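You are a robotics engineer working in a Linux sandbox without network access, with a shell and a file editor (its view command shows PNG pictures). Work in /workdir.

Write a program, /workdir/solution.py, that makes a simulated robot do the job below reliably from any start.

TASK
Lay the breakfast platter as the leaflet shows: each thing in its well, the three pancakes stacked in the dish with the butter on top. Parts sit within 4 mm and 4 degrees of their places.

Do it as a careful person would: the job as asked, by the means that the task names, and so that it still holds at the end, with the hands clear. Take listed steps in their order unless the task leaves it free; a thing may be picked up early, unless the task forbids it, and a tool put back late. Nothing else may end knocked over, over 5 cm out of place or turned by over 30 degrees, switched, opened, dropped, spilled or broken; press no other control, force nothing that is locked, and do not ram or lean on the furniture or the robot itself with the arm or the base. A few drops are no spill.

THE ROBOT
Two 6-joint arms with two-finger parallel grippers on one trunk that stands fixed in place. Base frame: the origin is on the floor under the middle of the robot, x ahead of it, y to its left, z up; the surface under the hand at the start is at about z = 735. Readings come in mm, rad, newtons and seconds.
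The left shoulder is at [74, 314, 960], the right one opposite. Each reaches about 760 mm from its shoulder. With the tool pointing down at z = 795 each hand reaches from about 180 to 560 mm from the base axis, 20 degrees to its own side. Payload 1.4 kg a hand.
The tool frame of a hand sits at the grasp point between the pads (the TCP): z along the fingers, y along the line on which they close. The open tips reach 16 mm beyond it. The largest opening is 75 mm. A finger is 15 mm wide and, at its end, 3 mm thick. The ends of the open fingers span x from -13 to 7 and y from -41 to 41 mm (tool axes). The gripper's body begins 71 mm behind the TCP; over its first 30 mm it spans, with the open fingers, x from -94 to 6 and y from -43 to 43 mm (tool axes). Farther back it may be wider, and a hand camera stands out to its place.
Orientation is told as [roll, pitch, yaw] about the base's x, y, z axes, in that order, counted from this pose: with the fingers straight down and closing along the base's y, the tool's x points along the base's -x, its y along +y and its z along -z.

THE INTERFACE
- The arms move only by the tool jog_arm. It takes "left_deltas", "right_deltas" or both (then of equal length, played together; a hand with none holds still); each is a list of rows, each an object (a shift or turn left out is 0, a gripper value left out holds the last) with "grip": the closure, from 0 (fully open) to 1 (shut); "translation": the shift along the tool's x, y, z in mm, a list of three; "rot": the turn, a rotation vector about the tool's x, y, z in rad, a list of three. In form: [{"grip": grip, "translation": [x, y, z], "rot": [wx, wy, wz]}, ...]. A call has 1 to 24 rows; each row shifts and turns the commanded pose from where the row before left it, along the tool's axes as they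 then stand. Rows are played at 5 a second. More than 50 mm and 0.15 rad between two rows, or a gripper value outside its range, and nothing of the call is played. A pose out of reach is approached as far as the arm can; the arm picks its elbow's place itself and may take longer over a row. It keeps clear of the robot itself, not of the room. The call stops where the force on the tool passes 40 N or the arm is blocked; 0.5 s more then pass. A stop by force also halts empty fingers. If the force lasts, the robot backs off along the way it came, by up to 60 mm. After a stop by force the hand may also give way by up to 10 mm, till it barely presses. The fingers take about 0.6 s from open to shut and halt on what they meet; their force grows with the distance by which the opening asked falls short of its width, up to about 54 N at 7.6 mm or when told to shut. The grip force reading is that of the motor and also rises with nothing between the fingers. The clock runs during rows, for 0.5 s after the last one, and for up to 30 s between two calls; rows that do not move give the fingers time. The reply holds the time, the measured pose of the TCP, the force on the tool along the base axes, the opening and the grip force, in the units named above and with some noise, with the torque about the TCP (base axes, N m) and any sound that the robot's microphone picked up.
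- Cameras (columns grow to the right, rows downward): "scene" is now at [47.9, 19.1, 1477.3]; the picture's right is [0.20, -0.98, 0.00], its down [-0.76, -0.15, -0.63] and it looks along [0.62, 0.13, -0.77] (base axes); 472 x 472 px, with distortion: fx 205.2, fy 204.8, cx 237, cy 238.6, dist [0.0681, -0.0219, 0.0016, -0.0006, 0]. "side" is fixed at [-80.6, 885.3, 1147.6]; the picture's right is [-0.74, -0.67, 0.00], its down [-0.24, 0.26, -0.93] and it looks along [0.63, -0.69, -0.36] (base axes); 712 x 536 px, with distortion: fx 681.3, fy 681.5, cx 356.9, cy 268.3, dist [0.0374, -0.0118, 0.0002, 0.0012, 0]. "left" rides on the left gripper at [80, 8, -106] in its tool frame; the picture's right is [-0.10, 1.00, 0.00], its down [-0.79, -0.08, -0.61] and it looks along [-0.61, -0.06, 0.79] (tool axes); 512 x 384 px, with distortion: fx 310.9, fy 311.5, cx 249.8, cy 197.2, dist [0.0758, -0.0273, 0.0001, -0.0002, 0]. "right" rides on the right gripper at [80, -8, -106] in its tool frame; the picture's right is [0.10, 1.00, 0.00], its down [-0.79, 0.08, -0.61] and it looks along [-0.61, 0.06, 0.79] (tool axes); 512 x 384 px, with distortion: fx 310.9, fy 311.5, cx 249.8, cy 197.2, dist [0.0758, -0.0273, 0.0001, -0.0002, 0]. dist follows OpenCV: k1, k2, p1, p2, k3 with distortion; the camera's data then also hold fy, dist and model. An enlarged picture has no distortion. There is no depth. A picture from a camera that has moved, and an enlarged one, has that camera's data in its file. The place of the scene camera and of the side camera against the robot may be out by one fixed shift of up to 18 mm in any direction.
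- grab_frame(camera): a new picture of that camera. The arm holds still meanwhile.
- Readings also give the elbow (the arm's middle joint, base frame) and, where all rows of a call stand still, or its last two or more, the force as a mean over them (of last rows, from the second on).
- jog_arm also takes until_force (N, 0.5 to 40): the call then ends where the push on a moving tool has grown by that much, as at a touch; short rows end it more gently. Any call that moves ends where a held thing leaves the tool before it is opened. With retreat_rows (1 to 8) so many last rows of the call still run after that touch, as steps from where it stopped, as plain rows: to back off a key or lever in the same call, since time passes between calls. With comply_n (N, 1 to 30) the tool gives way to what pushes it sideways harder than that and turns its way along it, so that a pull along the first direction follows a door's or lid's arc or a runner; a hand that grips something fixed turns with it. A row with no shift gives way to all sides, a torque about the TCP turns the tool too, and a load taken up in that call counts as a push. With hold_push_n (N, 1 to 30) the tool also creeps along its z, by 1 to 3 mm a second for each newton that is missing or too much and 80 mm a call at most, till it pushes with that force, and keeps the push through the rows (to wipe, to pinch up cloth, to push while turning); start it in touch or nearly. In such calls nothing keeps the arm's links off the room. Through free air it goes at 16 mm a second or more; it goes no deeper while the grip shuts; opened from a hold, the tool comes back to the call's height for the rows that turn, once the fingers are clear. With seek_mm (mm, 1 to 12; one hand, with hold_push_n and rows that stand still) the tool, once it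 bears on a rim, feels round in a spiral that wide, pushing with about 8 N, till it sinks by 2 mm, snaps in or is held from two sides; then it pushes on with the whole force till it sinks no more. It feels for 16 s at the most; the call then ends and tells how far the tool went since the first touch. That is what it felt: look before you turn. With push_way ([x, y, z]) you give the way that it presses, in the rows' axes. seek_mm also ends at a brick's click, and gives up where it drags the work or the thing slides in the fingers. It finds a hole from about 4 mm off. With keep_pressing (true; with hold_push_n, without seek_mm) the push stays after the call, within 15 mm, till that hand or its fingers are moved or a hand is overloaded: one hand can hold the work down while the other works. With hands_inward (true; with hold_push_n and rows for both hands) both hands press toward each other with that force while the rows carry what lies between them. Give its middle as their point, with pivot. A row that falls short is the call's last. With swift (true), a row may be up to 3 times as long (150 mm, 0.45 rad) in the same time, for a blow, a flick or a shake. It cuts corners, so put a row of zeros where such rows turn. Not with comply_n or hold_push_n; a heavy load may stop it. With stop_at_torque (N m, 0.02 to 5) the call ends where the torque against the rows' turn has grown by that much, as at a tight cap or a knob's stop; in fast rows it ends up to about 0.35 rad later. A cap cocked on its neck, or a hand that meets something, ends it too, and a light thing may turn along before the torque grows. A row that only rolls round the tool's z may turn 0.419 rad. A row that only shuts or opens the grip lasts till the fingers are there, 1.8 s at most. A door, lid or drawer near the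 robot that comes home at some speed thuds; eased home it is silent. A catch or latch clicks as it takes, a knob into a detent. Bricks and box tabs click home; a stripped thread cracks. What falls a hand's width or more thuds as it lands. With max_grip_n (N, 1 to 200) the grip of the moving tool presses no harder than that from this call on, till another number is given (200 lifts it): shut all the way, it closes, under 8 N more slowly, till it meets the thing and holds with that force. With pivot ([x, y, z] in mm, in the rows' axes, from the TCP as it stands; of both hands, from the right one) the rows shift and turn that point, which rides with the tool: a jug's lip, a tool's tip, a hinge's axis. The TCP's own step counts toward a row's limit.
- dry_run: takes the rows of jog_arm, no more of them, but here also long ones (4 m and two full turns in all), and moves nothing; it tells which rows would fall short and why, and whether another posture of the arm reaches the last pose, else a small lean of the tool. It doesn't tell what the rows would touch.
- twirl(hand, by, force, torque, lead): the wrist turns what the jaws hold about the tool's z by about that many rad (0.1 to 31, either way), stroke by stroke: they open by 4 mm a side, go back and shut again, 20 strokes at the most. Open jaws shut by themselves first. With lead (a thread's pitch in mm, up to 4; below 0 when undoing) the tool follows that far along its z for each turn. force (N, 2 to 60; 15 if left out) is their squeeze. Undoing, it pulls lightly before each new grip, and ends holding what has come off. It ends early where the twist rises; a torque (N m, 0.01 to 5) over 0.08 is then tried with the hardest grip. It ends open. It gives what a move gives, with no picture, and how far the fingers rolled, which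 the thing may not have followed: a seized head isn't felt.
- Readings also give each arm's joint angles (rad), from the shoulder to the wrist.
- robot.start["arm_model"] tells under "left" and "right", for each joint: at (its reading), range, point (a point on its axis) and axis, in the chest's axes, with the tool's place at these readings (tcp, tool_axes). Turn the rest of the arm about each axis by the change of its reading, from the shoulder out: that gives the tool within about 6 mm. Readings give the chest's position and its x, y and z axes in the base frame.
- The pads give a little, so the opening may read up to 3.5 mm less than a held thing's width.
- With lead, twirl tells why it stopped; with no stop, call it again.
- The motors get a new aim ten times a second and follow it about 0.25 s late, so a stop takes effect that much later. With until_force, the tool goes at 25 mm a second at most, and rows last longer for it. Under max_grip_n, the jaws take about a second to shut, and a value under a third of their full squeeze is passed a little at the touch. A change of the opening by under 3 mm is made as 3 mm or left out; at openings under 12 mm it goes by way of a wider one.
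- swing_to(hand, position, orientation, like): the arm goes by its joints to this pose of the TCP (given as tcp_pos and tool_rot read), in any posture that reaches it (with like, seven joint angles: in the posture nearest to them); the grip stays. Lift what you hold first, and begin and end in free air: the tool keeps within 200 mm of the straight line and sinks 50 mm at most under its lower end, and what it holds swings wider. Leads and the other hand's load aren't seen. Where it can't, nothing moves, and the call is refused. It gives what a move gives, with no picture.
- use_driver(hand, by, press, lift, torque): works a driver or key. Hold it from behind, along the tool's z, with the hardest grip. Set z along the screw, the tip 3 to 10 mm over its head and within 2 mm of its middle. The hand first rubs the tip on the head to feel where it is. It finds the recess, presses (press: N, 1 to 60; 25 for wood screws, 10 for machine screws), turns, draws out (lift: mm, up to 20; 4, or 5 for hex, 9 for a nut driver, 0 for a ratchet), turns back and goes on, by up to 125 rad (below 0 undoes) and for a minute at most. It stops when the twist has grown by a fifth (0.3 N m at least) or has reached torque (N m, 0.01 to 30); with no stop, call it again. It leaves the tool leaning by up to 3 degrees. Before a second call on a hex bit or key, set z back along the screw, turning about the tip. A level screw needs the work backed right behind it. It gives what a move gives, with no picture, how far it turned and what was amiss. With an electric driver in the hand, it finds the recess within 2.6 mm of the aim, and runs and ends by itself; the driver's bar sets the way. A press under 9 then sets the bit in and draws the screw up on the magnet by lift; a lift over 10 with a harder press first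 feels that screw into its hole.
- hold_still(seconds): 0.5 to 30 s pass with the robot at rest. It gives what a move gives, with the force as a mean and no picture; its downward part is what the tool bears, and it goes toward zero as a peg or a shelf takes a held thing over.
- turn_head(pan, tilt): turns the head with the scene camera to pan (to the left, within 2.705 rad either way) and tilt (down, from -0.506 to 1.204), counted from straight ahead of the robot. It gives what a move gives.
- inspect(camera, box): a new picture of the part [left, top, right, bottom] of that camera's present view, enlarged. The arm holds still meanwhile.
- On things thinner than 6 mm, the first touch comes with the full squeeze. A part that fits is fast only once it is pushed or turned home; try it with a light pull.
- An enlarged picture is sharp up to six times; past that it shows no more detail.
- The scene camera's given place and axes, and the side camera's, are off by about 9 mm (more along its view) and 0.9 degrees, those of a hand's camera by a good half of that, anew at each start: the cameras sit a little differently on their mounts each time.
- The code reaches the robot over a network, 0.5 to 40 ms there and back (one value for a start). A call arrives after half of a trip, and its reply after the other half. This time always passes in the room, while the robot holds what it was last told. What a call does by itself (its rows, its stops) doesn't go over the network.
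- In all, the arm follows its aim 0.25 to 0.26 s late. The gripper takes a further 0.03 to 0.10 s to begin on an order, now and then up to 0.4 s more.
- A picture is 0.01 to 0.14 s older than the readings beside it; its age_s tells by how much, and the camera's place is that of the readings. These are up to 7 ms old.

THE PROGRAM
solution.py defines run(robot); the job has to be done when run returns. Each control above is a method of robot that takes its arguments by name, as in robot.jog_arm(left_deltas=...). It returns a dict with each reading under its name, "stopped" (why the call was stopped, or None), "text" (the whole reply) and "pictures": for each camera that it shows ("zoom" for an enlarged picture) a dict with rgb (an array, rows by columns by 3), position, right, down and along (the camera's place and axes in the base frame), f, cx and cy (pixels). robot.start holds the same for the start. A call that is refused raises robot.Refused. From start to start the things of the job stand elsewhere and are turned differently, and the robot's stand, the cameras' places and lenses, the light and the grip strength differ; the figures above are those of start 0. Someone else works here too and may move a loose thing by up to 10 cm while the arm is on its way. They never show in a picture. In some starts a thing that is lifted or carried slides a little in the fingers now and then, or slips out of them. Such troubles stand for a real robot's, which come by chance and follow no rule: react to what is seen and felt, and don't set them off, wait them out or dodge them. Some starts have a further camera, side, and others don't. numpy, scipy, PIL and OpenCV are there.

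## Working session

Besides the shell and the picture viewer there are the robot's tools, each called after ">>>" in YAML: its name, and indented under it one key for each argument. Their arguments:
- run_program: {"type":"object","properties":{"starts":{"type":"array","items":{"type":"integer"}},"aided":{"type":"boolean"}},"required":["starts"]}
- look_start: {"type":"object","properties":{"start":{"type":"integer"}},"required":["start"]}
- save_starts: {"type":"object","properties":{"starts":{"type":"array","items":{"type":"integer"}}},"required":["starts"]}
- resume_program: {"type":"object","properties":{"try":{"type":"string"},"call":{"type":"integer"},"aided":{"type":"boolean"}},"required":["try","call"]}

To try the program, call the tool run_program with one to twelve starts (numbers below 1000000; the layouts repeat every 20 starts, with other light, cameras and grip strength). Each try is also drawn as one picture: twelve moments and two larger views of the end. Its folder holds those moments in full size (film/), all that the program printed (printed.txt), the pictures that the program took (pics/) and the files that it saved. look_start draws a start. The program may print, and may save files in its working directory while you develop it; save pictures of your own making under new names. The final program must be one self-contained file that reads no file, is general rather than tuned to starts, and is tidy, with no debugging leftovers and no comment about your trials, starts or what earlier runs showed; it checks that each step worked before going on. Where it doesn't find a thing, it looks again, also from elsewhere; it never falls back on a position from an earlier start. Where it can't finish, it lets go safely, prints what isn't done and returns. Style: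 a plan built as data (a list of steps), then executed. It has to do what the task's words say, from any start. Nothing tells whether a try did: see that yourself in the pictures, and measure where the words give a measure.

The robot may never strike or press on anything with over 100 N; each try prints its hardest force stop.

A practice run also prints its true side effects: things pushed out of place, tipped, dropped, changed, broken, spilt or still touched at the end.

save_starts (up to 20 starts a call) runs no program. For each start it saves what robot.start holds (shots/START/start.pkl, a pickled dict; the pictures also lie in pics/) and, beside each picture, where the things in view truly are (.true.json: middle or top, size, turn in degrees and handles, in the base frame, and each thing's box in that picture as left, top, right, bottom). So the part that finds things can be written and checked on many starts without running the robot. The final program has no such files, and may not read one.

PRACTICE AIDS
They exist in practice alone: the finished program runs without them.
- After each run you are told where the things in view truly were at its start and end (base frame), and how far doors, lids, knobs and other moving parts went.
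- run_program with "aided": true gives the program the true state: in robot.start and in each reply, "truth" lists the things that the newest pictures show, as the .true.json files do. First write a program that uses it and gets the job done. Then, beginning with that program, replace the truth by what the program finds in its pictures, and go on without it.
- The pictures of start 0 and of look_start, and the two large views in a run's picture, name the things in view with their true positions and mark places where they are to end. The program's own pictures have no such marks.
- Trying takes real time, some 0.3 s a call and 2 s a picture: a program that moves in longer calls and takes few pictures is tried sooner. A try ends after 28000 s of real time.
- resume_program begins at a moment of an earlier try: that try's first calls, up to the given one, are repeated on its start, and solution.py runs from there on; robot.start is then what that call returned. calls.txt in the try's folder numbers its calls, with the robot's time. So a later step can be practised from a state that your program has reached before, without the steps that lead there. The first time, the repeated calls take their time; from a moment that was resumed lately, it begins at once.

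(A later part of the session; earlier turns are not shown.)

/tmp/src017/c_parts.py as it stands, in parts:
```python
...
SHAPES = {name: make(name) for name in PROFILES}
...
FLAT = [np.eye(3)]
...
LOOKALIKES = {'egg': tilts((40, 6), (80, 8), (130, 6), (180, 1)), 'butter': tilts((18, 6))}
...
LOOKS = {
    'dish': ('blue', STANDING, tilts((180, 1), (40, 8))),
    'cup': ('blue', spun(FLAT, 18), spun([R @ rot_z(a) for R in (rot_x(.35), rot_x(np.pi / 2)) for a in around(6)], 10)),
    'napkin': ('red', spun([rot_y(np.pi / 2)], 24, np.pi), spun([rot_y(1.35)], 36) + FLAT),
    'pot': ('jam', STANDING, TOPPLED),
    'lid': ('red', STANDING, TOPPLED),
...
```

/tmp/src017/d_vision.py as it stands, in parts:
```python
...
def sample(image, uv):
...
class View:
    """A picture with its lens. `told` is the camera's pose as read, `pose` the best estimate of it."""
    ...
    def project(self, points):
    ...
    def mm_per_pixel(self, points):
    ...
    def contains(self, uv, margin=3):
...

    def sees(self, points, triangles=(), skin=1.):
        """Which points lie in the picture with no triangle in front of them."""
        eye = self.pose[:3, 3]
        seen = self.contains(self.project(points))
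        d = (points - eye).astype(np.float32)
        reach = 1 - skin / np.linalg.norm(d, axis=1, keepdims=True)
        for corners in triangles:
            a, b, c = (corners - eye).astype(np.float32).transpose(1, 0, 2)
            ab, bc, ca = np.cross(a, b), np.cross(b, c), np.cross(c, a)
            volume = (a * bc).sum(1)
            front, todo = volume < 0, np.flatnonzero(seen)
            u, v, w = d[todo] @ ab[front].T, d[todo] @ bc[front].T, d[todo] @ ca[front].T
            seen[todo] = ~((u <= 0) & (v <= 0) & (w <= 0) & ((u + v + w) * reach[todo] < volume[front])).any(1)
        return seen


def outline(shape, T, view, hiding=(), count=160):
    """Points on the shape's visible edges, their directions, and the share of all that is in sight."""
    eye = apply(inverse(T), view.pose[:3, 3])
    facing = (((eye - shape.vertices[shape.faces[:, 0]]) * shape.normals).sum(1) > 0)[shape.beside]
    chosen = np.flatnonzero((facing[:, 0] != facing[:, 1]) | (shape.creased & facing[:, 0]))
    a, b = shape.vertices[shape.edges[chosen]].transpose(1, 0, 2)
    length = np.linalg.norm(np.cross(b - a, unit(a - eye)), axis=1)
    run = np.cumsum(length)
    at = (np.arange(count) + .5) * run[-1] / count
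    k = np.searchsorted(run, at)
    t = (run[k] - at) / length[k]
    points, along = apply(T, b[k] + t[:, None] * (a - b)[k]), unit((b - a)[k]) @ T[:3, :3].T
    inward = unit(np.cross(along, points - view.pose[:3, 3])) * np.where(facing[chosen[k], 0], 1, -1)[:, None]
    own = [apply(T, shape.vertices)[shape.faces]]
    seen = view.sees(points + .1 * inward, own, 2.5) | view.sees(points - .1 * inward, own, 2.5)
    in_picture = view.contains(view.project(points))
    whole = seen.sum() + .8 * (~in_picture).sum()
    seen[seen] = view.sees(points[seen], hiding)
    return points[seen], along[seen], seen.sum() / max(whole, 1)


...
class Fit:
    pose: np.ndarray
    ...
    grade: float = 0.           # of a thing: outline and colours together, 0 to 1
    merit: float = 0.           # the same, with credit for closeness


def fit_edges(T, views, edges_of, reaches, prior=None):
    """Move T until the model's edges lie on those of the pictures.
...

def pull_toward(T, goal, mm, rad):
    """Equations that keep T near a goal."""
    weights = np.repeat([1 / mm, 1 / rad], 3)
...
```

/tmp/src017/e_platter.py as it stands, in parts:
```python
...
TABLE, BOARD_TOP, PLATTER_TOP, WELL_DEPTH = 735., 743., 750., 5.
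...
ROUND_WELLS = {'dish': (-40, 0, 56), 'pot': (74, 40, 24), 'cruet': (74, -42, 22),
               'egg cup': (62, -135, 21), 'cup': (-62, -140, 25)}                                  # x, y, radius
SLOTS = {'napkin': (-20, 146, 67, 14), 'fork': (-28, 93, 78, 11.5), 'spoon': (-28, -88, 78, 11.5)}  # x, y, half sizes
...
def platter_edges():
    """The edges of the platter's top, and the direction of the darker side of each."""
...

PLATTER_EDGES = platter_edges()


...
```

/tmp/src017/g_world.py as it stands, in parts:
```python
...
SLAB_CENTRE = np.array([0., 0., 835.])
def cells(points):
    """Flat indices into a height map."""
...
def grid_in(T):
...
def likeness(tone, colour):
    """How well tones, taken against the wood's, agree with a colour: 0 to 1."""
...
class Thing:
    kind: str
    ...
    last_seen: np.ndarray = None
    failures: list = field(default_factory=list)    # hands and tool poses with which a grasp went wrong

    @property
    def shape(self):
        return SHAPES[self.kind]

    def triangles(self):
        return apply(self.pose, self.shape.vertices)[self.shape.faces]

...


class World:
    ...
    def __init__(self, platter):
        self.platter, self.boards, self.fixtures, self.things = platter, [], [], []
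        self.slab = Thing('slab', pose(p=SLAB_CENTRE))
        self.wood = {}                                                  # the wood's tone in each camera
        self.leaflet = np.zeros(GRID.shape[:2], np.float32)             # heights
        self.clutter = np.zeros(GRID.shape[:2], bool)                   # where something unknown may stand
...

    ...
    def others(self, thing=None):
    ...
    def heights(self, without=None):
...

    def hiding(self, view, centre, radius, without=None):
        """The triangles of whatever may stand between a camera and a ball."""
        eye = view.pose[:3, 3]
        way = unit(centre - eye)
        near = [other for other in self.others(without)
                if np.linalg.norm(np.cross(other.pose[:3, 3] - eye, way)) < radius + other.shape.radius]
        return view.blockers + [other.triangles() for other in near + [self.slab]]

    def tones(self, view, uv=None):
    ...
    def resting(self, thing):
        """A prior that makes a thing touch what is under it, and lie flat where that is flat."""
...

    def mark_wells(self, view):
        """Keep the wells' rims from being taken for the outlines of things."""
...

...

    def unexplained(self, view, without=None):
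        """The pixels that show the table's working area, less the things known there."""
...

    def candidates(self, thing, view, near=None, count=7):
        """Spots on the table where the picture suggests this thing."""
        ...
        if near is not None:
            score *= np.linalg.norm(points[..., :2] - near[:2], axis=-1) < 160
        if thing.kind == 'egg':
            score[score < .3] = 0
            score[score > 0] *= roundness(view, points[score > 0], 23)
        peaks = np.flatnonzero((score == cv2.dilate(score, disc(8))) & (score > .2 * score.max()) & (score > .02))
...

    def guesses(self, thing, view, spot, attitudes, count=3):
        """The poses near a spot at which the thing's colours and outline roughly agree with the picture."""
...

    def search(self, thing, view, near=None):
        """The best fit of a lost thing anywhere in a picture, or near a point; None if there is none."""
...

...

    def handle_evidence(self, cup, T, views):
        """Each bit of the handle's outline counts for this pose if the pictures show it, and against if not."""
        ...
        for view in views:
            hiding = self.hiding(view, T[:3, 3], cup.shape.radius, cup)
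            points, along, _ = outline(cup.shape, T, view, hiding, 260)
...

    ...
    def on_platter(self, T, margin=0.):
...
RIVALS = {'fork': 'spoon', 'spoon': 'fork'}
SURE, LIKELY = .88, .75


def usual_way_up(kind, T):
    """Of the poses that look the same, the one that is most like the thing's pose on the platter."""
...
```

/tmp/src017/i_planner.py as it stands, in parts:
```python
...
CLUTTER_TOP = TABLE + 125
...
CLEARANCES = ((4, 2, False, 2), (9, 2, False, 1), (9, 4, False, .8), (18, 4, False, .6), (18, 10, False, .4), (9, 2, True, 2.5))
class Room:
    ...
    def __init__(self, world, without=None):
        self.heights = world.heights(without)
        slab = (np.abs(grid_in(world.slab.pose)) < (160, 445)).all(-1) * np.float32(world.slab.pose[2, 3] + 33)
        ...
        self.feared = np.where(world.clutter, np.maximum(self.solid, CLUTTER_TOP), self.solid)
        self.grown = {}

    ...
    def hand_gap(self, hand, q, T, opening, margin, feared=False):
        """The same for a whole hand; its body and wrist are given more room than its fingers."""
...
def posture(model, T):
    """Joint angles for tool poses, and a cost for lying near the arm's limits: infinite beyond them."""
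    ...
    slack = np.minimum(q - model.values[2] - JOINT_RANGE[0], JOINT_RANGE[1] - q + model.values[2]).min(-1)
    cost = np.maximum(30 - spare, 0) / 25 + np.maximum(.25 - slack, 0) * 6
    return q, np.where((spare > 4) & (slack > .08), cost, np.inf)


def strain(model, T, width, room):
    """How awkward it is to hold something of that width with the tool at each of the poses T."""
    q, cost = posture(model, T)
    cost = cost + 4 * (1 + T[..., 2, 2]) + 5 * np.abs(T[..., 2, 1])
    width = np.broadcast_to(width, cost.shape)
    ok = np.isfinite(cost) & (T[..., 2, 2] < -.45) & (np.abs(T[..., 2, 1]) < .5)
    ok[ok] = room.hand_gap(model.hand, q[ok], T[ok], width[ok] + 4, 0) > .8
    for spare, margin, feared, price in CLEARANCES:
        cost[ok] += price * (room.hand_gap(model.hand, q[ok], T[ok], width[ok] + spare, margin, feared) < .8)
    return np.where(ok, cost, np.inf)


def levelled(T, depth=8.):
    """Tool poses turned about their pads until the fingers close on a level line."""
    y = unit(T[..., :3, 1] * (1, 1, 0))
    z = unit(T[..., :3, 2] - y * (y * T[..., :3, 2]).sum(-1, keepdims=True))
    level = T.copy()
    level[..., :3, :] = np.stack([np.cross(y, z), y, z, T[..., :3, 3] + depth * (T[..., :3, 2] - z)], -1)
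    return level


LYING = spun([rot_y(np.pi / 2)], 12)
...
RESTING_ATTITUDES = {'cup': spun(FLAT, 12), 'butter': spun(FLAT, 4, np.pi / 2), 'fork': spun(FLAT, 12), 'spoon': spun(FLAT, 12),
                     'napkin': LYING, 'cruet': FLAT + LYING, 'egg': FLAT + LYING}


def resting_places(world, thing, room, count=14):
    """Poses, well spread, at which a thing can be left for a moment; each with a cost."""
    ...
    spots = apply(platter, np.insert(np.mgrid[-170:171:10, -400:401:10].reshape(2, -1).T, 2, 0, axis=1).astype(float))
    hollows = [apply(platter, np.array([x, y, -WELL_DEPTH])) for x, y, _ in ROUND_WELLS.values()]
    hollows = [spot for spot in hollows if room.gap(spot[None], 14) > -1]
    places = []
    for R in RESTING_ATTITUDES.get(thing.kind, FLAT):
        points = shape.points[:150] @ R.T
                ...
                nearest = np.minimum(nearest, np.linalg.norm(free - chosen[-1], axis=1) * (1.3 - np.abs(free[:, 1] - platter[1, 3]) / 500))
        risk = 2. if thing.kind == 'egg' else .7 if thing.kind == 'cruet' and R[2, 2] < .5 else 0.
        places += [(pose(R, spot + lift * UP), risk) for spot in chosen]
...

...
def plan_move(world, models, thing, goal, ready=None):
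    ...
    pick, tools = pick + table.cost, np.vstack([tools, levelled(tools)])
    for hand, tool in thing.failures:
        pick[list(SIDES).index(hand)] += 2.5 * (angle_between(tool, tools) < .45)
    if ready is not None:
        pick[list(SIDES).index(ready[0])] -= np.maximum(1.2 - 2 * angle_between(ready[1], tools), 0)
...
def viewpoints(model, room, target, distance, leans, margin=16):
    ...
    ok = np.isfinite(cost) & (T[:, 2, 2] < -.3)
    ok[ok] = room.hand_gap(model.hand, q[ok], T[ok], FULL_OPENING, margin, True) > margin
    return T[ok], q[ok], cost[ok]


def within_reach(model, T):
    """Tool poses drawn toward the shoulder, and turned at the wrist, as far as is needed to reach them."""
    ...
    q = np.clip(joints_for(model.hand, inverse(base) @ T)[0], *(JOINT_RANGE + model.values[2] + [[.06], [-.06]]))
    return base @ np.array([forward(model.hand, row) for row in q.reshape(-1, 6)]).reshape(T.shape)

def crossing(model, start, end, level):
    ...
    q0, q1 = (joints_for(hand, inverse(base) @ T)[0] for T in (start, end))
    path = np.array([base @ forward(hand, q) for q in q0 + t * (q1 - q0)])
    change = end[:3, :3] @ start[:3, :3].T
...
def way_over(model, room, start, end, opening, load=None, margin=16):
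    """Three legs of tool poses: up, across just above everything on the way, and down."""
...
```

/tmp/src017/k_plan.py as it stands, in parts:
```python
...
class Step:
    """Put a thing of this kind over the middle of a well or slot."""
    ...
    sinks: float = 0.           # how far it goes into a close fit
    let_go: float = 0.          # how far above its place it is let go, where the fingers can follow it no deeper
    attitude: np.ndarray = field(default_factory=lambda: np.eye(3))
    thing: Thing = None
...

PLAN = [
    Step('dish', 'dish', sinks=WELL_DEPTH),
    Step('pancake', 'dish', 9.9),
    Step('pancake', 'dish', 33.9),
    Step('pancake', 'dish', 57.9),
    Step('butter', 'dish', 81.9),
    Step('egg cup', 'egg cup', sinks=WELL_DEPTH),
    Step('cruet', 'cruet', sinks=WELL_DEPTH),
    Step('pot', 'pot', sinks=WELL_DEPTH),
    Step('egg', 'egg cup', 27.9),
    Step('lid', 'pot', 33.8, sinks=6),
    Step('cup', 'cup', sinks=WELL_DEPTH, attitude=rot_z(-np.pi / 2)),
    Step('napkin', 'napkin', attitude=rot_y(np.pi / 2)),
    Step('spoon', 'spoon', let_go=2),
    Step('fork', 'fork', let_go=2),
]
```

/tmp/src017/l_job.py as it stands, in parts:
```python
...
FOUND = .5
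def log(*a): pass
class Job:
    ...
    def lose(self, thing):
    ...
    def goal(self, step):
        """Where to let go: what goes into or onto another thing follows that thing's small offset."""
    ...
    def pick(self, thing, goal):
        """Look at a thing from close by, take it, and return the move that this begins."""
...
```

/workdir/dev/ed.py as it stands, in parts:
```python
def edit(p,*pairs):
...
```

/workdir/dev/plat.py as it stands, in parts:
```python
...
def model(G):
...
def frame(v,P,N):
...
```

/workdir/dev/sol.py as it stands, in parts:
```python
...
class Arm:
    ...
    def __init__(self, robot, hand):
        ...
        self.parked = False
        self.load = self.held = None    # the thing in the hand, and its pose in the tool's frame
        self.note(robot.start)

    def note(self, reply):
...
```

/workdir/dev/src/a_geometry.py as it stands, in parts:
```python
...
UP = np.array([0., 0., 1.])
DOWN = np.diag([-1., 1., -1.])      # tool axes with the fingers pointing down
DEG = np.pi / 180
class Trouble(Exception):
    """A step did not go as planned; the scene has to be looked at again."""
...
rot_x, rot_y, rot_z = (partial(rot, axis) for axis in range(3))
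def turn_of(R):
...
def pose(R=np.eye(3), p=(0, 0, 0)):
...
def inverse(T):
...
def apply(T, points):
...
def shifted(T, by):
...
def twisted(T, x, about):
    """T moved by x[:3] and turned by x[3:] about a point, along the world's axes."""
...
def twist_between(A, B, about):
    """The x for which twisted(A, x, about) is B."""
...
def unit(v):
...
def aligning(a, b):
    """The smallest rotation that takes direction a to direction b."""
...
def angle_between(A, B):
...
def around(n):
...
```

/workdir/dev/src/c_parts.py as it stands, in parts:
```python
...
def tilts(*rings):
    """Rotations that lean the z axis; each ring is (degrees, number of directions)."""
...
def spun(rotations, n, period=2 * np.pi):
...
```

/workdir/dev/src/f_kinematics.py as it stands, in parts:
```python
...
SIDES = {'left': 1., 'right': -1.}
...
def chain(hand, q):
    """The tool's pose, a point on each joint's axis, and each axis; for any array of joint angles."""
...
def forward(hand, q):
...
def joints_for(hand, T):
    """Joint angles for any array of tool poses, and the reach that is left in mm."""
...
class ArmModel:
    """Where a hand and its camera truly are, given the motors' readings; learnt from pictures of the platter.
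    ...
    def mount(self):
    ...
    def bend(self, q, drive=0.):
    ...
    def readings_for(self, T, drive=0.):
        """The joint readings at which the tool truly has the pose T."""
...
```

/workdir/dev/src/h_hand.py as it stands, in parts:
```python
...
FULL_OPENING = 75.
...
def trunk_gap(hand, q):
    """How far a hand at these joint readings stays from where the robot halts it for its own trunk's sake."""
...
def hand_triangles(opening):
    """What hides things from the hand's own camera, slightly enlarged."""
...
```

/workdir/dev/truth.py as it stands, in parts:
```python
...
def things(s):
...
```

```bash
cd /workdir/dev && python - <<'E'
from ed import edit
edit('d_vision.py',
(("    def sees(self, points","def outline("),'''    def sees(self, points, triangles=(), skin=1.):
        """Which points lie in the picture with no triangle in front of them."""
        seen = self.contains(self.project(points))
        seen[seen] = unhidden(self.pose[:3, 3], points[seen], triangles, skin)
        return seen


def unhidden(eye, points, triangles, skin=1.):
    """Which points have no triangle more than `skin` mm in front of them."""
    seen, d = np.ones(len(points), bool), (points - eye).astype(np.float32)
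    reach = 1 - skin / np.linalg.norm(d, axis=1, keepdims=True)
    for corners in triangles:
        a, b, c = (corners - eye).astype(np.float32).transpose(1, 0, 2)
        ab, bc, ca = np.cross(a, b), np.cross(b, c), np.cross(c, a)
        volume = (a * bc).sum(1)
        front, todo = volume < 0, np.flatnonzero(seen)
        u, v, w = d[todo] @ ab[front].T, d[todo] @ bc[front].T, d[todo] @ ca[front].T
        seen[todo] = ~((u <= 0) & (v <= 0) & (w <= 0) & ((u + v + w) * reach[todo] < volume[front])).any(1)
    return seen


'''),
("    merit: float = 0.           # the same, with credit for closeness\n",'''
    @property
    def merit(self):
        return self.grade + .5 * self.closeness
'''),
('''def pull_toward(T, goal, mm, rad):''','''def best_of(fits):
    return max(fits, key=lambda fit: fit.merit)


def pull_toward(T, goal, mm, rad):'''))

edit('g_world.py',
("    failures: list = field(default_factory=list)    # hands and tool poses with which a grasp went wrong\n",
 "    mirages: list = field(default_factory=list)     # where the head's camera seemed to show it, but it was not\n"),
("        self.slab = Thing('slab', pose(p=SLAB_CENTRE))\n","        self.slab = Thing('slab', pose(p=SLAB_CENTRE))\n        self.failures = []                                              # hands and tool poses at which a move went wrong\n"),
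('''    def hiding(self, view, centre, radius, without=None):
        """The triangles of whatever may stand between a camera and a ball."""
        eye = view.pose[:3, 3]
        way''','''    def hiding(self, eye, centre, radius, without=None):
        """The triangles of whatever may stand between an eye and a ball."""
        way'''),
("        return view.blockers + [other.triangles() for other in near + [self.slab]]","        return [other.triangles() for other in near + [self.slab]]"),
(("    def mark_wells(self, view):","    def unexplained"),'''    def near_seat(self, thing, T):
        return thing.seat is not None and np.linalg.norm((self.platter @ thing.seat - T)[:3, 3]) < 15

    def mark_wells(self, view):
        """Keep the rims of the wells and slots from being taken for the outlines of things."""
        view.taken = np.zeros(view.rgb.shape[:2], np.uint8)
        for rim in RIMS:
            rim = apply(self.platter, rim)
            uv = view.project(rim)
            width = int(2 + 1.2 / view.mm_per_pixel(rim).mean())
            for a, b in zip(uv, np.roll(uv, 1, 0)):
                if view.contains(np.array([a, b]), -60).all():
                    cv2.line(view.taken, *(tuple(int(round(x)) for x in end) for end in (a, b)), 1, width)

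    def fit(self, thing, T, views, reaches, prior, shape=None, fussy=1.):
        """Fit a thing's outline, and grade it by outline and colours; `fussy` tells how much the colours count."""
        shape = shape or thing.shape
        hiding = {view: view.blockers + self.hiding(view.pose[:3, 3], T[:3, 3], shape.radius, thing) for view in views}

        def edges_of(T, view):
            points, along, share = outline(shape, T, view, hiding[view])
            shown = (points[:, 2] > PLATTER_TOP) | ~self.sunken[cells(points)]
            if len(points):
                shown &= sample(view.taken, view.project(points))[:] == 0
            return points[shown], along[shown], share, None
        fit = fit_edges(T, views, edges_of, reaches, prior)
        points, colours = apply(fit.pose, shape.points[:400]), shape.colours[shape.point_face[:400]]
        grades = []
        for view, match in zip(views, fit.match):
            seen = view.sees(points, hiding[view] + [apply(fit.pose, shape.vertices)[shape.faces]])
            tone = self.tones(view, view.project(points))
            likes = [likeness(tone[seen & (colours == c)], c) for c in set(colours)]
            weights = [min(len(like), 4 if c == 'steel' else 12) for c, like in zip(set(colours), likes)]
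            colour = sum(w * like.mean() for w, like in zip(weights, likes) if w) / max(sum(weights), 1)
            grades.append(match * min(1., colour / fussy / (.45 if view.camera == 'scene' else .22)))
        fit.grade = float(np.dot(grades, fit.sight) / max(sum(fit.sight), .3))
        return fit

'''),
("            score *= np.linalg.norm(points[..., :2] - near[:2], axis=-1) < 160\n",
 "            score *= np.linalg.norm(points[..., :2] - near[:2], axis=-1) < 160\n"),
(("    def search(self, thing, view, near=None):","    def handle_evidence"),'''    def possible(self, thing, T, view):
        """Whether a thing can have a pose: not within the leaflet or another thing, nor where it was sought in vain."""
        points = apply(T, thing.shape.points[:200])
        under = cells(points)
        in_leaflet = (self.leaflet.reshape(-1)[under] > points[:, 2] + 10) & (self.ground.reshape(-1)[under] == TABLE)
        places = [other.pose[:3, 3] for other in self.others(thing)] + thing.mirages * (view.camera == 'scene')
        return in_leaflet.mean() < .3 and all(np.linalg.norm(place - T[:3, 3]) > 11 for place in places)

    def search(self, thing, view, near=None):
        """The best fit of a lost thing anywhere in a picture, or near a point; None if there is none."""
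        best, merit, prior, reaches = None, -np.inf, self.resting(thing), (4, 3, 2, 1.5, 1)
        spots = self.candidates(thing, view, near)
        for attitudes, handicap in zip(LOOKS[thing.kind][1:], (0, .2)):
            for spot in spots:
                for T in self.guesses(thing, view, spot, attitudes):
                    fit = self.fit(thing, T, [view], reaches, prior)
                    if thing.kind in RIVALS and fit.grade > .4:
                        if self.fit(thing, fit.pose, [view], reaches[2:], prior, SHAPES[RIVALS[thing.kind]]).grade > fit.grade:
                            continue
                    if fit.merit - handicap > merit and self.possible(thing, fit.pose, view):
                        best, merit = fit, fit.merit - handicap
                if best and best.grade > SURE:
                    break
            if best and best.grade > LIKELY:
                break
        return best

    def locate(self, thing, view):
        """The best fit where a thing is thought to be; failing that, leaning there; failing that, nearby."""
        T, prior, reaches = thing.pose, self.resting(thing), (6, 4, 3, 2, 1.5, 1)
        fit = self.fit(thing, T, [view], reaches, prior, fussy=.4)
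        if self.near_seat(thing, T):
            fit = best_of([fit, self.fit_seated(thing, T, [view])])
        if fit.grade < LIKELY:
            foot = T[:3, 3] - thing.shape.height / 2 * UP
            leaning = [twisted(T, np.r_[2 * UP, turn_of(R)], foot) for R in tilts((9, 6))]
            fit = best_of([fit] + [self.fit(thing, T, [view], reaches, prior, fussy=.4) for T in leaning])
        other = self.search(thing, view, T[:3, 3]) if fit.grade < LIKELY else None
        return other if other is not None and other.grade > FOUND and other.merit > fit.merit + .1 else fit

    def fit_seated(self, thing, T, views):
        """The best fit of a thing that sits properly in its place, if not quite in the middle of it."""
        seat = self.platter @ thing.seat
        upright = pose(aligning(T[:3, :3] @ seat[2, :3], UP) @ T[:3, :3] if thing.kind != 'egg' else T[:3, :3])
        starts = (shifted(upright, seat[:3, 3]), shifted(upright, np.r_[T[:2, 3], seat[2, 3]]))
        return best_of(self.fit(thing, start, views, (3, 2, 1.5, 1, 1), self.seated(thing), fussy=.4) for start in starts)

    def refine(self, thing, T, views):
        """The best fit to several pictures among the poses that look much like T."""
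        fit = partial(self.fit, thing, views=views, prior=self.resting(thing), fussy=1. if thing.pose is None else .4)
        if thing.kind == 'cup':
            T = fit(T, reaches=(3, 2, 1.5), shape=SHAPES['bare cup']).pose
            T = max(T @ pose(rot_z(around(60))), key=lambda T: self.handle_evidence(thing, T, views))
        starts = [T @ pose(R) for R in FLAT + LOOKALIKES.get(thing.kind, [])]
        rough = sorted((fit(start, reaches=(5, 3, 2)) for start in starts), key=lambda fit: -fit.merit)
        best = best_of(fit(start.pose, reaches=(2, 1.5, 1, 1)) for start in rough[:3])
        best.pose = usual_way_up(thing.kind, best.pose)
        if self.near_seat(thing, best.pose):
            seated = self.fit_seated(thing, best.pose, views)
            log('  free', best); log('  seat', seated)
            best = seated if seated.merit > best.merit - .14 else best
        return best

    def confirms(self, thing, view):
        """Whether a picture shows a thing just where it is thought to be, or hides that spot."""
        fit = self.fit(thing, thing.pose, [view], (4, 3, 2, 1.5, 1), lambda T: hold_level(T, thing.pose), fussy=.6)
        change = twist_between(thing.pose, fit.pose, thing.pose[:3, 3])
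        log('confirm', thing, fit, change[:3], change[5] / DEG)
        still = np.linalg.norm(change[:3]) < 2.2 and abs(change[5]) * thing.shape.radius < 3
        return fit.sight[0] < .3 or (fit.grade > FOUND and still)

'''),
("            hiding = self.hiding(view, T[:3, 3], cup.shape.radius, cup)","            hiding = view.blockers + self.hiding(view.pose[:3, 3], T[:3, 3], cup.shape.radius, cup)"),
("SURE, LIKELY = .88, .75\n",'''SURE, LIKELY, FOUND = .88, .75, .5      # grades of a fit


def hold_level(T, goal):
    """Equations that let T slide and spin, but keep the height and the lean of a goal."""
    weights = np.array([.1, .1, 2, 2 / DEG, 2 / DEG, .2 / DEG])
    return np.diag(weights), weights * twist_between(T, goal, T[:3, 3])
'''),
("shown &= sample(view.taken, view.project(points))[:] == 0","shown &= sample(view.taken, view.project(points)) == 0"),
)
edit('e_platter.py',
("PLATTER_EDGES = platter_edges()\n",'''def rims():
    """The outlines of the wells and slots, as closed lines."""
    circle = rot_z(around(40))[..., 0]
    square = np.vstack([np.linspace((1, 1, 0), (-1, 1, 0), 8, False) @ rot_z(a).T for a in around(4)])
    return ([(x, y, 0) + r * circle for x, y, r in ROUND_WELLS.values()]
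            + [(x, y, 0) + (a, b, 0) * square for x, y, a, b in SLOTS.values()])


PLATTER_EDGES, RIMS = platter_edges(), rims()
'''))

edit('i_planner.py',
(("        self.heights = world.heights(without)","        self.grown = {}"),'''        self.heights, self.failures = world.heights(without), world.failures

        def slab(margin):
            covered = (np.abs(grid_in(world.slab.pose)) < np.add((155, 440), margin)).all(-1)
            return covered * np.float32(world.slab.pose[2, 3] + 30 + margin)
        self.solid = np.maximum.reduce([self.heights, world.leaflet, slab(4)])
        self.feared = np.maximum.reduce([self.solid, slab(14), world.clutter * np.float32(CLUTTER_TOP)])
'''),
("    cost = np.maximum(30 - spare, 0) / 25 + np","    cost = np.maximum(45 - spare, 0) / 25 + np"),
(("def strain(model","def levelled"),'''def strain(model, T, width, room):
    """How awkward it is to hold something of that width with the tool at each of the poses T."""
    q, cost = posture(model, T)
    tilt = np.arccos(np.clip(-T[..., 2, 2], -1, 1)) / DEG
    ok = np.isfinite(cost) & (tilt < 63) & (np.abs(T[..., 2, 1]) < .5)
    width = np.broadcast_to(width, cost.shape)
    ok[ok] = room.hand_gap(model.hand, q[ok], T[ok], width[ok] + 4, 0) > .8
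    q, T, tilt, width = q[ok], T[ok], tilt[ok], width[ok]
    extra = (tilt / 40) ** 2 + (np.maximum(tilt - 35, 0) / 15) ** 2 + 5 * np.abs(T[:, 2, 1])
    for spare, margin, feared, price in CLEARANCES:
        extra += price * (room.hand_gap(model.hand, q, T, np.minimum(width + spare, FULL_OPENING), margin, feared) < .8)
    for hand, tool in room.failures:
        extra += 2.5 * (hand == model.hand) * (angle_between(tool, T) < .35) * (np.linalg.norm((T - tool)[:, :3, 3], axis=1) < 30)
    gap = trunk_gap(model.hand, q - model.bend(q))
    cost[ok] += np.where(gap > 0, extra + np.maximum(20 - gap, 0) / 10, np.inf)
    return np.where(ok, cost, np.inf)


'''),
("'napkin': LYING, 'cruet': FLAT + LYING, 'egg': FLAT + LYING}","'napkin': LYING, 'cruet': FLAT + LYING, 'egg': spun([rot_y(1.85)], 12)}"),
('''    hollows = [apply(platter, np.array([x, y, -WELL_DEPTH])) for x, y, _ in ROUND_WELLS.values()]
    hollows = [spot for spot in hollows if room.gap(spot[None], 14) > -1]
    places = []
''','''    places = [place for cup in world.others() if thing.kind == 'egg' and cup.kind == 'egg cup' for place in cradled(cup, world)]
'''),
('''        risk = 2. if thing.kind == 'egg' else .7''','''        risk = 4. if thing.kind == 'egg' else .7'''),
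('''        if thing.kind == 'egg':
            places += [(pose(R, spot + lift * UP), .5) for spot in hollows]
''',''),
('''def resting_places(''','''def cradled(cup, world):
    """The poses in which an egg cup holds an egg that does not point up yet."""
    if cup.pose[2, 2] < .99 or not world.on_platter(cup.pose):
        return []
    return [(pose(R, cup.pose[:3, 3] + (34.4 - 3 * R[2, 2] ** 2) * UP + 4.6 * R[:, 2]), 0.) for R in tilts((25, 8), (50, 12), (75, 12))]


def resting_places('''),
('''    for hand, tool in thing.failures:
        pick[list(SIDES).index(hand)] += 2.5 * (angle_between(tool, tools) < .45)
''',''),
('''    ok[ok] = room.hand_gap(model.hand, q[ok], T[ok], FULL_OPENING, margin, True) > margin
''','''    ok[ok] = room.hand_gap(model.hand, q[ok], T[ok], FULL_OPENING, margin, True) > margin
    ok[ok] = trunk_gap(model.hand, q[ok] - model.values[2]) > 15
'''),
("    return base @ np.array([forward(model.hand, row) for row in q.reshape(-1, 6)]).reshape(T.shape)","    return base @ forward(model.hand, q)"),
("    path = np.array([base @ forward(hand, q) for q in q0 + t * (q1 - q0)])","    path = base @ forward(hand, q0 + t * (q1 - q0))"),
('''def levelled(T''','''def way_out(T):
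    """The steepest direction that leads straight out from between the fingers."""
    return unit(UP - T[2, 1] * T[:3, 1])


def levelled(T'''),
)
E
cat > src/j_arm.py <<'E'


# ---------------------------------------------------------------- moving an arm

FRICTION = np.array([.007, .025, .015, .015, .014, .014])   # how far a moving joint trails its aim
NIMBLENESS = np.array([.005, .004, .004, .012, .012, .025])  # how freely each joint is used for small corrections
NEGLIGIBLE = np.array([.0006, .0012, .0015, .0015, .0015, .005])


def reading(reply, hand):
    return pose(Rotation.from_euler('xyz', reply[hand + '_tool_rot']).as_matrix() @ DOWN, reply[hand + '_tcp_pos'])


def closure(opening):
    return float(np.clip(1 - opening / FULL_OPENING, 0, 1))


class Arm:
    """One arm. All poses that it takes and gives are true poses in the world's frame."""

    def __init__(self, robot, hand):
        self.robot, self.hand = robot, hand
        self.command = reading(robot.start, hand)
        self.model = ArmModel(hand, inverse(self.command) @ View(robot.start['pictures'][hand], hand).told)
        self.offset = np.eye(4)         # a correction of the model that holds near the present pose
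        self.in_step = True             # whether `command` is known to be the robot's own
        self.parked = False
        self.band = np.array([-FRICTION, FRICTION])     # a joint sticks while its aim leads it by an angle in this band
        self.way = np.zeros(6)                          # the way in which each joint last moved
        self.load = self.held = None    # the thing in the hand, and its pose in the tool's frame
        self.note(robot.start)

    def note(self, reply):
        self.reply, self.opening = reply, reply[self.hand + '_opening']
        self.joints = joints_for(self.hand, reading(reply, self.hand))[0]

    @property
    def aim(self):
        return joints_for(self.hand, self.command)[0]

    @property
    def q(self):
        """The joint readings, less the twist that the motors' effort puts into them."""
        return self.joints + self.model.bend(self.joints, self.aim - self.joints) - self.model.bend(self.joints)

    @property
    def tool(self):
        return self.offset @ self.model.tool(self.joints, self.aim - self.joints)

    def near(self, T, angle, distance):
        return angle_between(self.tool, T) < angle and np.linalg.norm((T - self.tool)[:2, 3]) < distance

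    # -- talking to the robot

    def jog(self, rows, **options):
        """Play rows; tell whether they were all in reach."""
        self.parked = False
        self.note(self.robot.jog_arm(**{self.hand + '_deltas': rows}, **options))
        stopped, text = self.reply['stopped'], self.reply['text']
        if self.load is not None and (self.opening < self.load_width / 2 - 2 or 'left the tool' in text):
            self.load.pose = self.tool @ self.held
            self.load.lose()
            self.load = self.held = None
            stopped = stopped or 'it lost its load'
        if self.reply['stopped'] or 'out of reach' in text:
            self.command, self.in_step = reading(self.reply, self.hand), bool(self.reply['stopped'])
            self.get_in_step()
        if stopped or 'leant on' in text:
            raise Trouble(f'the {self.hand} arm stopped: {stopped or "it touched something"}')
        return 'out of reach' not in text

    def get_in_step(self):
        """Give the robot a fresh command, as its own is unknown after a row that fell short."""
        if not self.in_step:
            T = forward(self.hand, self.joints + self.band.mean(0))
            try:
                self.note(self.robot.swing_to(
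                    hand=self.hand, position=T[:3, 3].tolist(), like=self.reply[self.hand + '_joint angles'],
                    orientation=Rotation.from_matrix(T[:3, :3] @ DOWN).as_euler('xyz').tolist()))
                self.command, self.in_step = T, True
            except self.robot.Refused:
                pass

    def play(self, aims, grip=None):
        """Give the motors one aim after another, a row for each unless the step is too long for one."""
        aims, reached = list(aims), True
        while aims:
            rows = []
            while aims and len(rows) < 24:
                step, change = inverse(self.command) @ forward(self.hand, aims[0]), aims[0] - self.aim
                parts = int(max(np.linalg.norm(step[:3, 3]) / 40, np.linalg.norm(turn_of(step)) / .12, np.abs(change).max() / .2)) + 1
                T = forward(self.hand, self.aim + change / parts if parts > 1 else aims.pop(0))
                step, self.command = inverse(self.command) @ T, T
                rows.append({'translation': step[:3, 3].tolist(), 'rot': turn_of(step).tolist()})
            if grip is not None:
                rows[0]['grip'], grip = grip, None
            reached = self.jog(rows)
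        return reached

    # -- allowing for friction

    def lead(self, way):
        """How far the aims have to lead the joints to move each one its way, or to leave it be."""
        low, high = self.band
        idle = np.clip(self.aim - self.q, .85 * low + .15 * high, .15 * low + .85 * high)
        return np.select([way > 0, way < 0], [high, low], idle)

    def learn_friction(self, way, moved, same_posture):
        """A joint that was driven stops at the edge of its band; one that stuck has a wider band than was thought."""
        low, high = self.band
        edge = self.aim - self.q + way * ~moved * .15 * FRICTION
        measured = np.clip(way * (edge - np.where(way > 0, low, high)), 1.1 * FRICTION, 2.8 * FRICTION)
        width = np.where(same_posture & (way * self.way < 0), measured, high - low)
        self.band = np.where(way == 0, self.band, np.clip(np.sort([edge, edge - way * width], 0), -.075, .075))
        self.way = np.where(moved & (way != 0), way, self.way)

    def follow(self, legs, pace=30., grip=None):
        """Go along legs of tool poses, at about `pace` mm a row."""
        aims, way = [], np.zeros(6)
        for leg in legs:
            q = self.model.readings_for(inverse(self.offset) @ leg)
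            length = np.maximum(np.linalg.norm(np.diff(leg[:, :3, 3], axis=0), axis=1), 270 * np.abs(np.diff(q, axis=0)).max(1))
            run = np.r_[0, np.cumsum(length)]
            if run[-1] < 1:
                continue
            at = np.linspace(0, run[-1], int(run[-1] / pace) + 2)
            q = np.stack([np.interp(at, run, column) for column in q.T], 1)
            for here, step in zip(q, np.gradient(q, axis=0)):
                way = np.where(np.abs(step) > .0015, np.sign(step), way)
                aims.append(here + self.lead(way))
        if self.play(aims + [(aims or [self.aim])[-1]] * 2, grip):
            self.learn_friction(way, way != 0, False)
        self.get_in_step()

    def travel(self, T, room, opening=None, margin=16):
        """Go to a pose by way of free air, opening the fingers to a given width on the way."""
        self.offset = np.eye(4)
        load = None if self.load is None else apply(self.held, self.load.shape.points[:200])
        legs = way_over(self.model, room, self.tool, within_reach(self.model, T), max(self.opening, opening or 0), load, margin)
        self.follow(legs, 36 if load is None else 28, None if opening is None else closure(opening))

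    def go_straight(self, T, grip=None):
        start = self.tool
        step = twist_between(start, T, start[:3, 3])
        path = np.array([twisted(start, s * step, start[:3, 3]) for s in np.linspace(0, 1, 6)])
        self.follow([within_reach(self.model, path)], 10, grip)

    def rise(self, by):
        self.go_straight(shifted(self.tool, by * way_out(self.tool)))

    def miss(self, T, point):
        return twist_between(self.tool, T, apply(self.tool, point))

    def nudge(self, T, point, free=True):
        """One small step toward T that minds a point in the tool's frame most; the wrist does much of the work."""
        weights, before = 1 / np.array([.3, .3, .6, DEG, DEG, DEG]), self.q
        tool, pivots, axes = chain(self.hand, before)
        J = np.c_[np.cross(axes, apply(tool, point) - pivots), axes].T * weights[:, None]
        miss = self.miss(T, point)
        damping = NIMBLENESS * (1 + abs(miss[2]) / 2)
        step = np.linalg.solve(J.T @ J + np.diag(damping ** -2), J.T @ (miss * weights))
        way = np.sign(step) * (np.abs(step) > NEGLIGIBLE)
        reached = self.play([before + step * np.abs(way) + self.lead(way)] * 3)
        if reached and free:
            self.learn_friction(way, (self.q - before) * way > np.maximum(.3 * np.abs(step), .001), True)
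        return reached

    def settle(self, T, point, across, height, twist=2.5 * DEG, tries=8):
        """Edge the tool toward T until a point in the tool's frame is near enough; return what that point still lacks."""
        for _ in range(tries):
            miss = self.miss(T, point)
            if np.linalg.norm(miss[:2]) < across and abs(miss[2]) < height and np.linalg.norm(miss[3:]) < twist:
                break
            if not self.nudge(T, point):
                break
        return self.miss(T, point)[:3]

    def set_down(self, T, point):
        """Go the last few mm down to T, pressing gently on whatever comes first; return what the point still lacks."""
        for _ in range(3):
            before = self.miss(T, point)[2]
            if before > -.9 or not self.nudge(T, point, free=False) or self.miss(T, point)[2] < before + .8:
                break
        return self.miss(T, point)[:3]

    def relax(self):
        """Stop pushing on whatever the hand touches."""
        self.play([self.q + self.lead(np.zeros(6))])

    # -- fingers and camera

    def shut(self, force):
        """Close the fingers until they stand still."""
        self.jog([{'grip': 1.}, {}], max_grip_n=force)
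        for _ in range(4):
            before = self.opening
            self.jog([{}])
            if before - self.opening < .6:
                break
        self.load_width = self.opening

    def open(self, width):
        self.load = self.held = None
        self.jog([{'grip': closure(width)}, {}])

    def look(self):
        view = View(self.robot.grab_frame(camera=self.hand)['pictures'][self.hand], self.hand)
        view.pose = self.tool @ self.model.mount()
        view.blockers = [apply(self.tool, hand_triangles(self.opening))]
        view.slack = .3
        if self.load is not None:
            self.load.pose = self.tool @ self.held
        return view
E
python - <<'E'
from ed import edit
edit('j_arm.py',("        self.load = self.held = None    # the thing in the hand, and its pose in the tool's frame\n        self.note(robot.start)","        self.load = self.held = None    # the thing in the hand, and its pose in the tool's frame\n        self.load_width = 0.\n        self.note(robot.start)"))
edit('g_world.py',('''    def triangles(self):
        return apply(self.pose''','''    def lose(self):
        self.last_seen, self.pose, self.views = self.pose[:3, 3], None, []

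    def triangles(self):
        return apply(self.pose'''))
edit('k_plan.py',
("    let_go: float = 0.          # how far above its place it is let go, where the fingers can follow it no deeper\n","    let_go: float = 0.          # how far above its place it is let go; below zero, it is pressed home\n"),
(("PLAN = [",None),'''PLAN = [
    Step('dish', 'dish', sinks=WELL_DEPTH, let_go=-.5),
    Step('pancake', 'dish', 6),
    Step('pancake', 'dish', 30),
    Step('pancake', 'dish', 54),
    Step('butter', 'dish', 77.7),
    Step('egg cup', 'egg cup', sinks=WELL_DEPTH, let_go=-.5),
    Step('cruet', 'cruet', sinks=WELL_DEPTH, let_go=-.5),
    Step('pot', 'pot', sinks=WELL_DEPTH, let_go=-.5),
    Step('egg', 'egg cup', 28.2, let_go=-1.5),
    Step('lid', 'pot', 33.8, sinks=6, let_go=-.5),
    Step('cup', 'cup', sinks=WELL_DEPTH, let_go=-.5, attitude=rot_z(-np.pi / 2)),
    Step('napkin', 'napkin', sinks=2, attitude=rot_y(np.pi / 2)),
    Step('spoon', 'spoon', sinks=3, let_go=2),
    Step('fork', 'fork', sinks=3, let_go=2),
]
'''))
E
```

```text
(no output)
```

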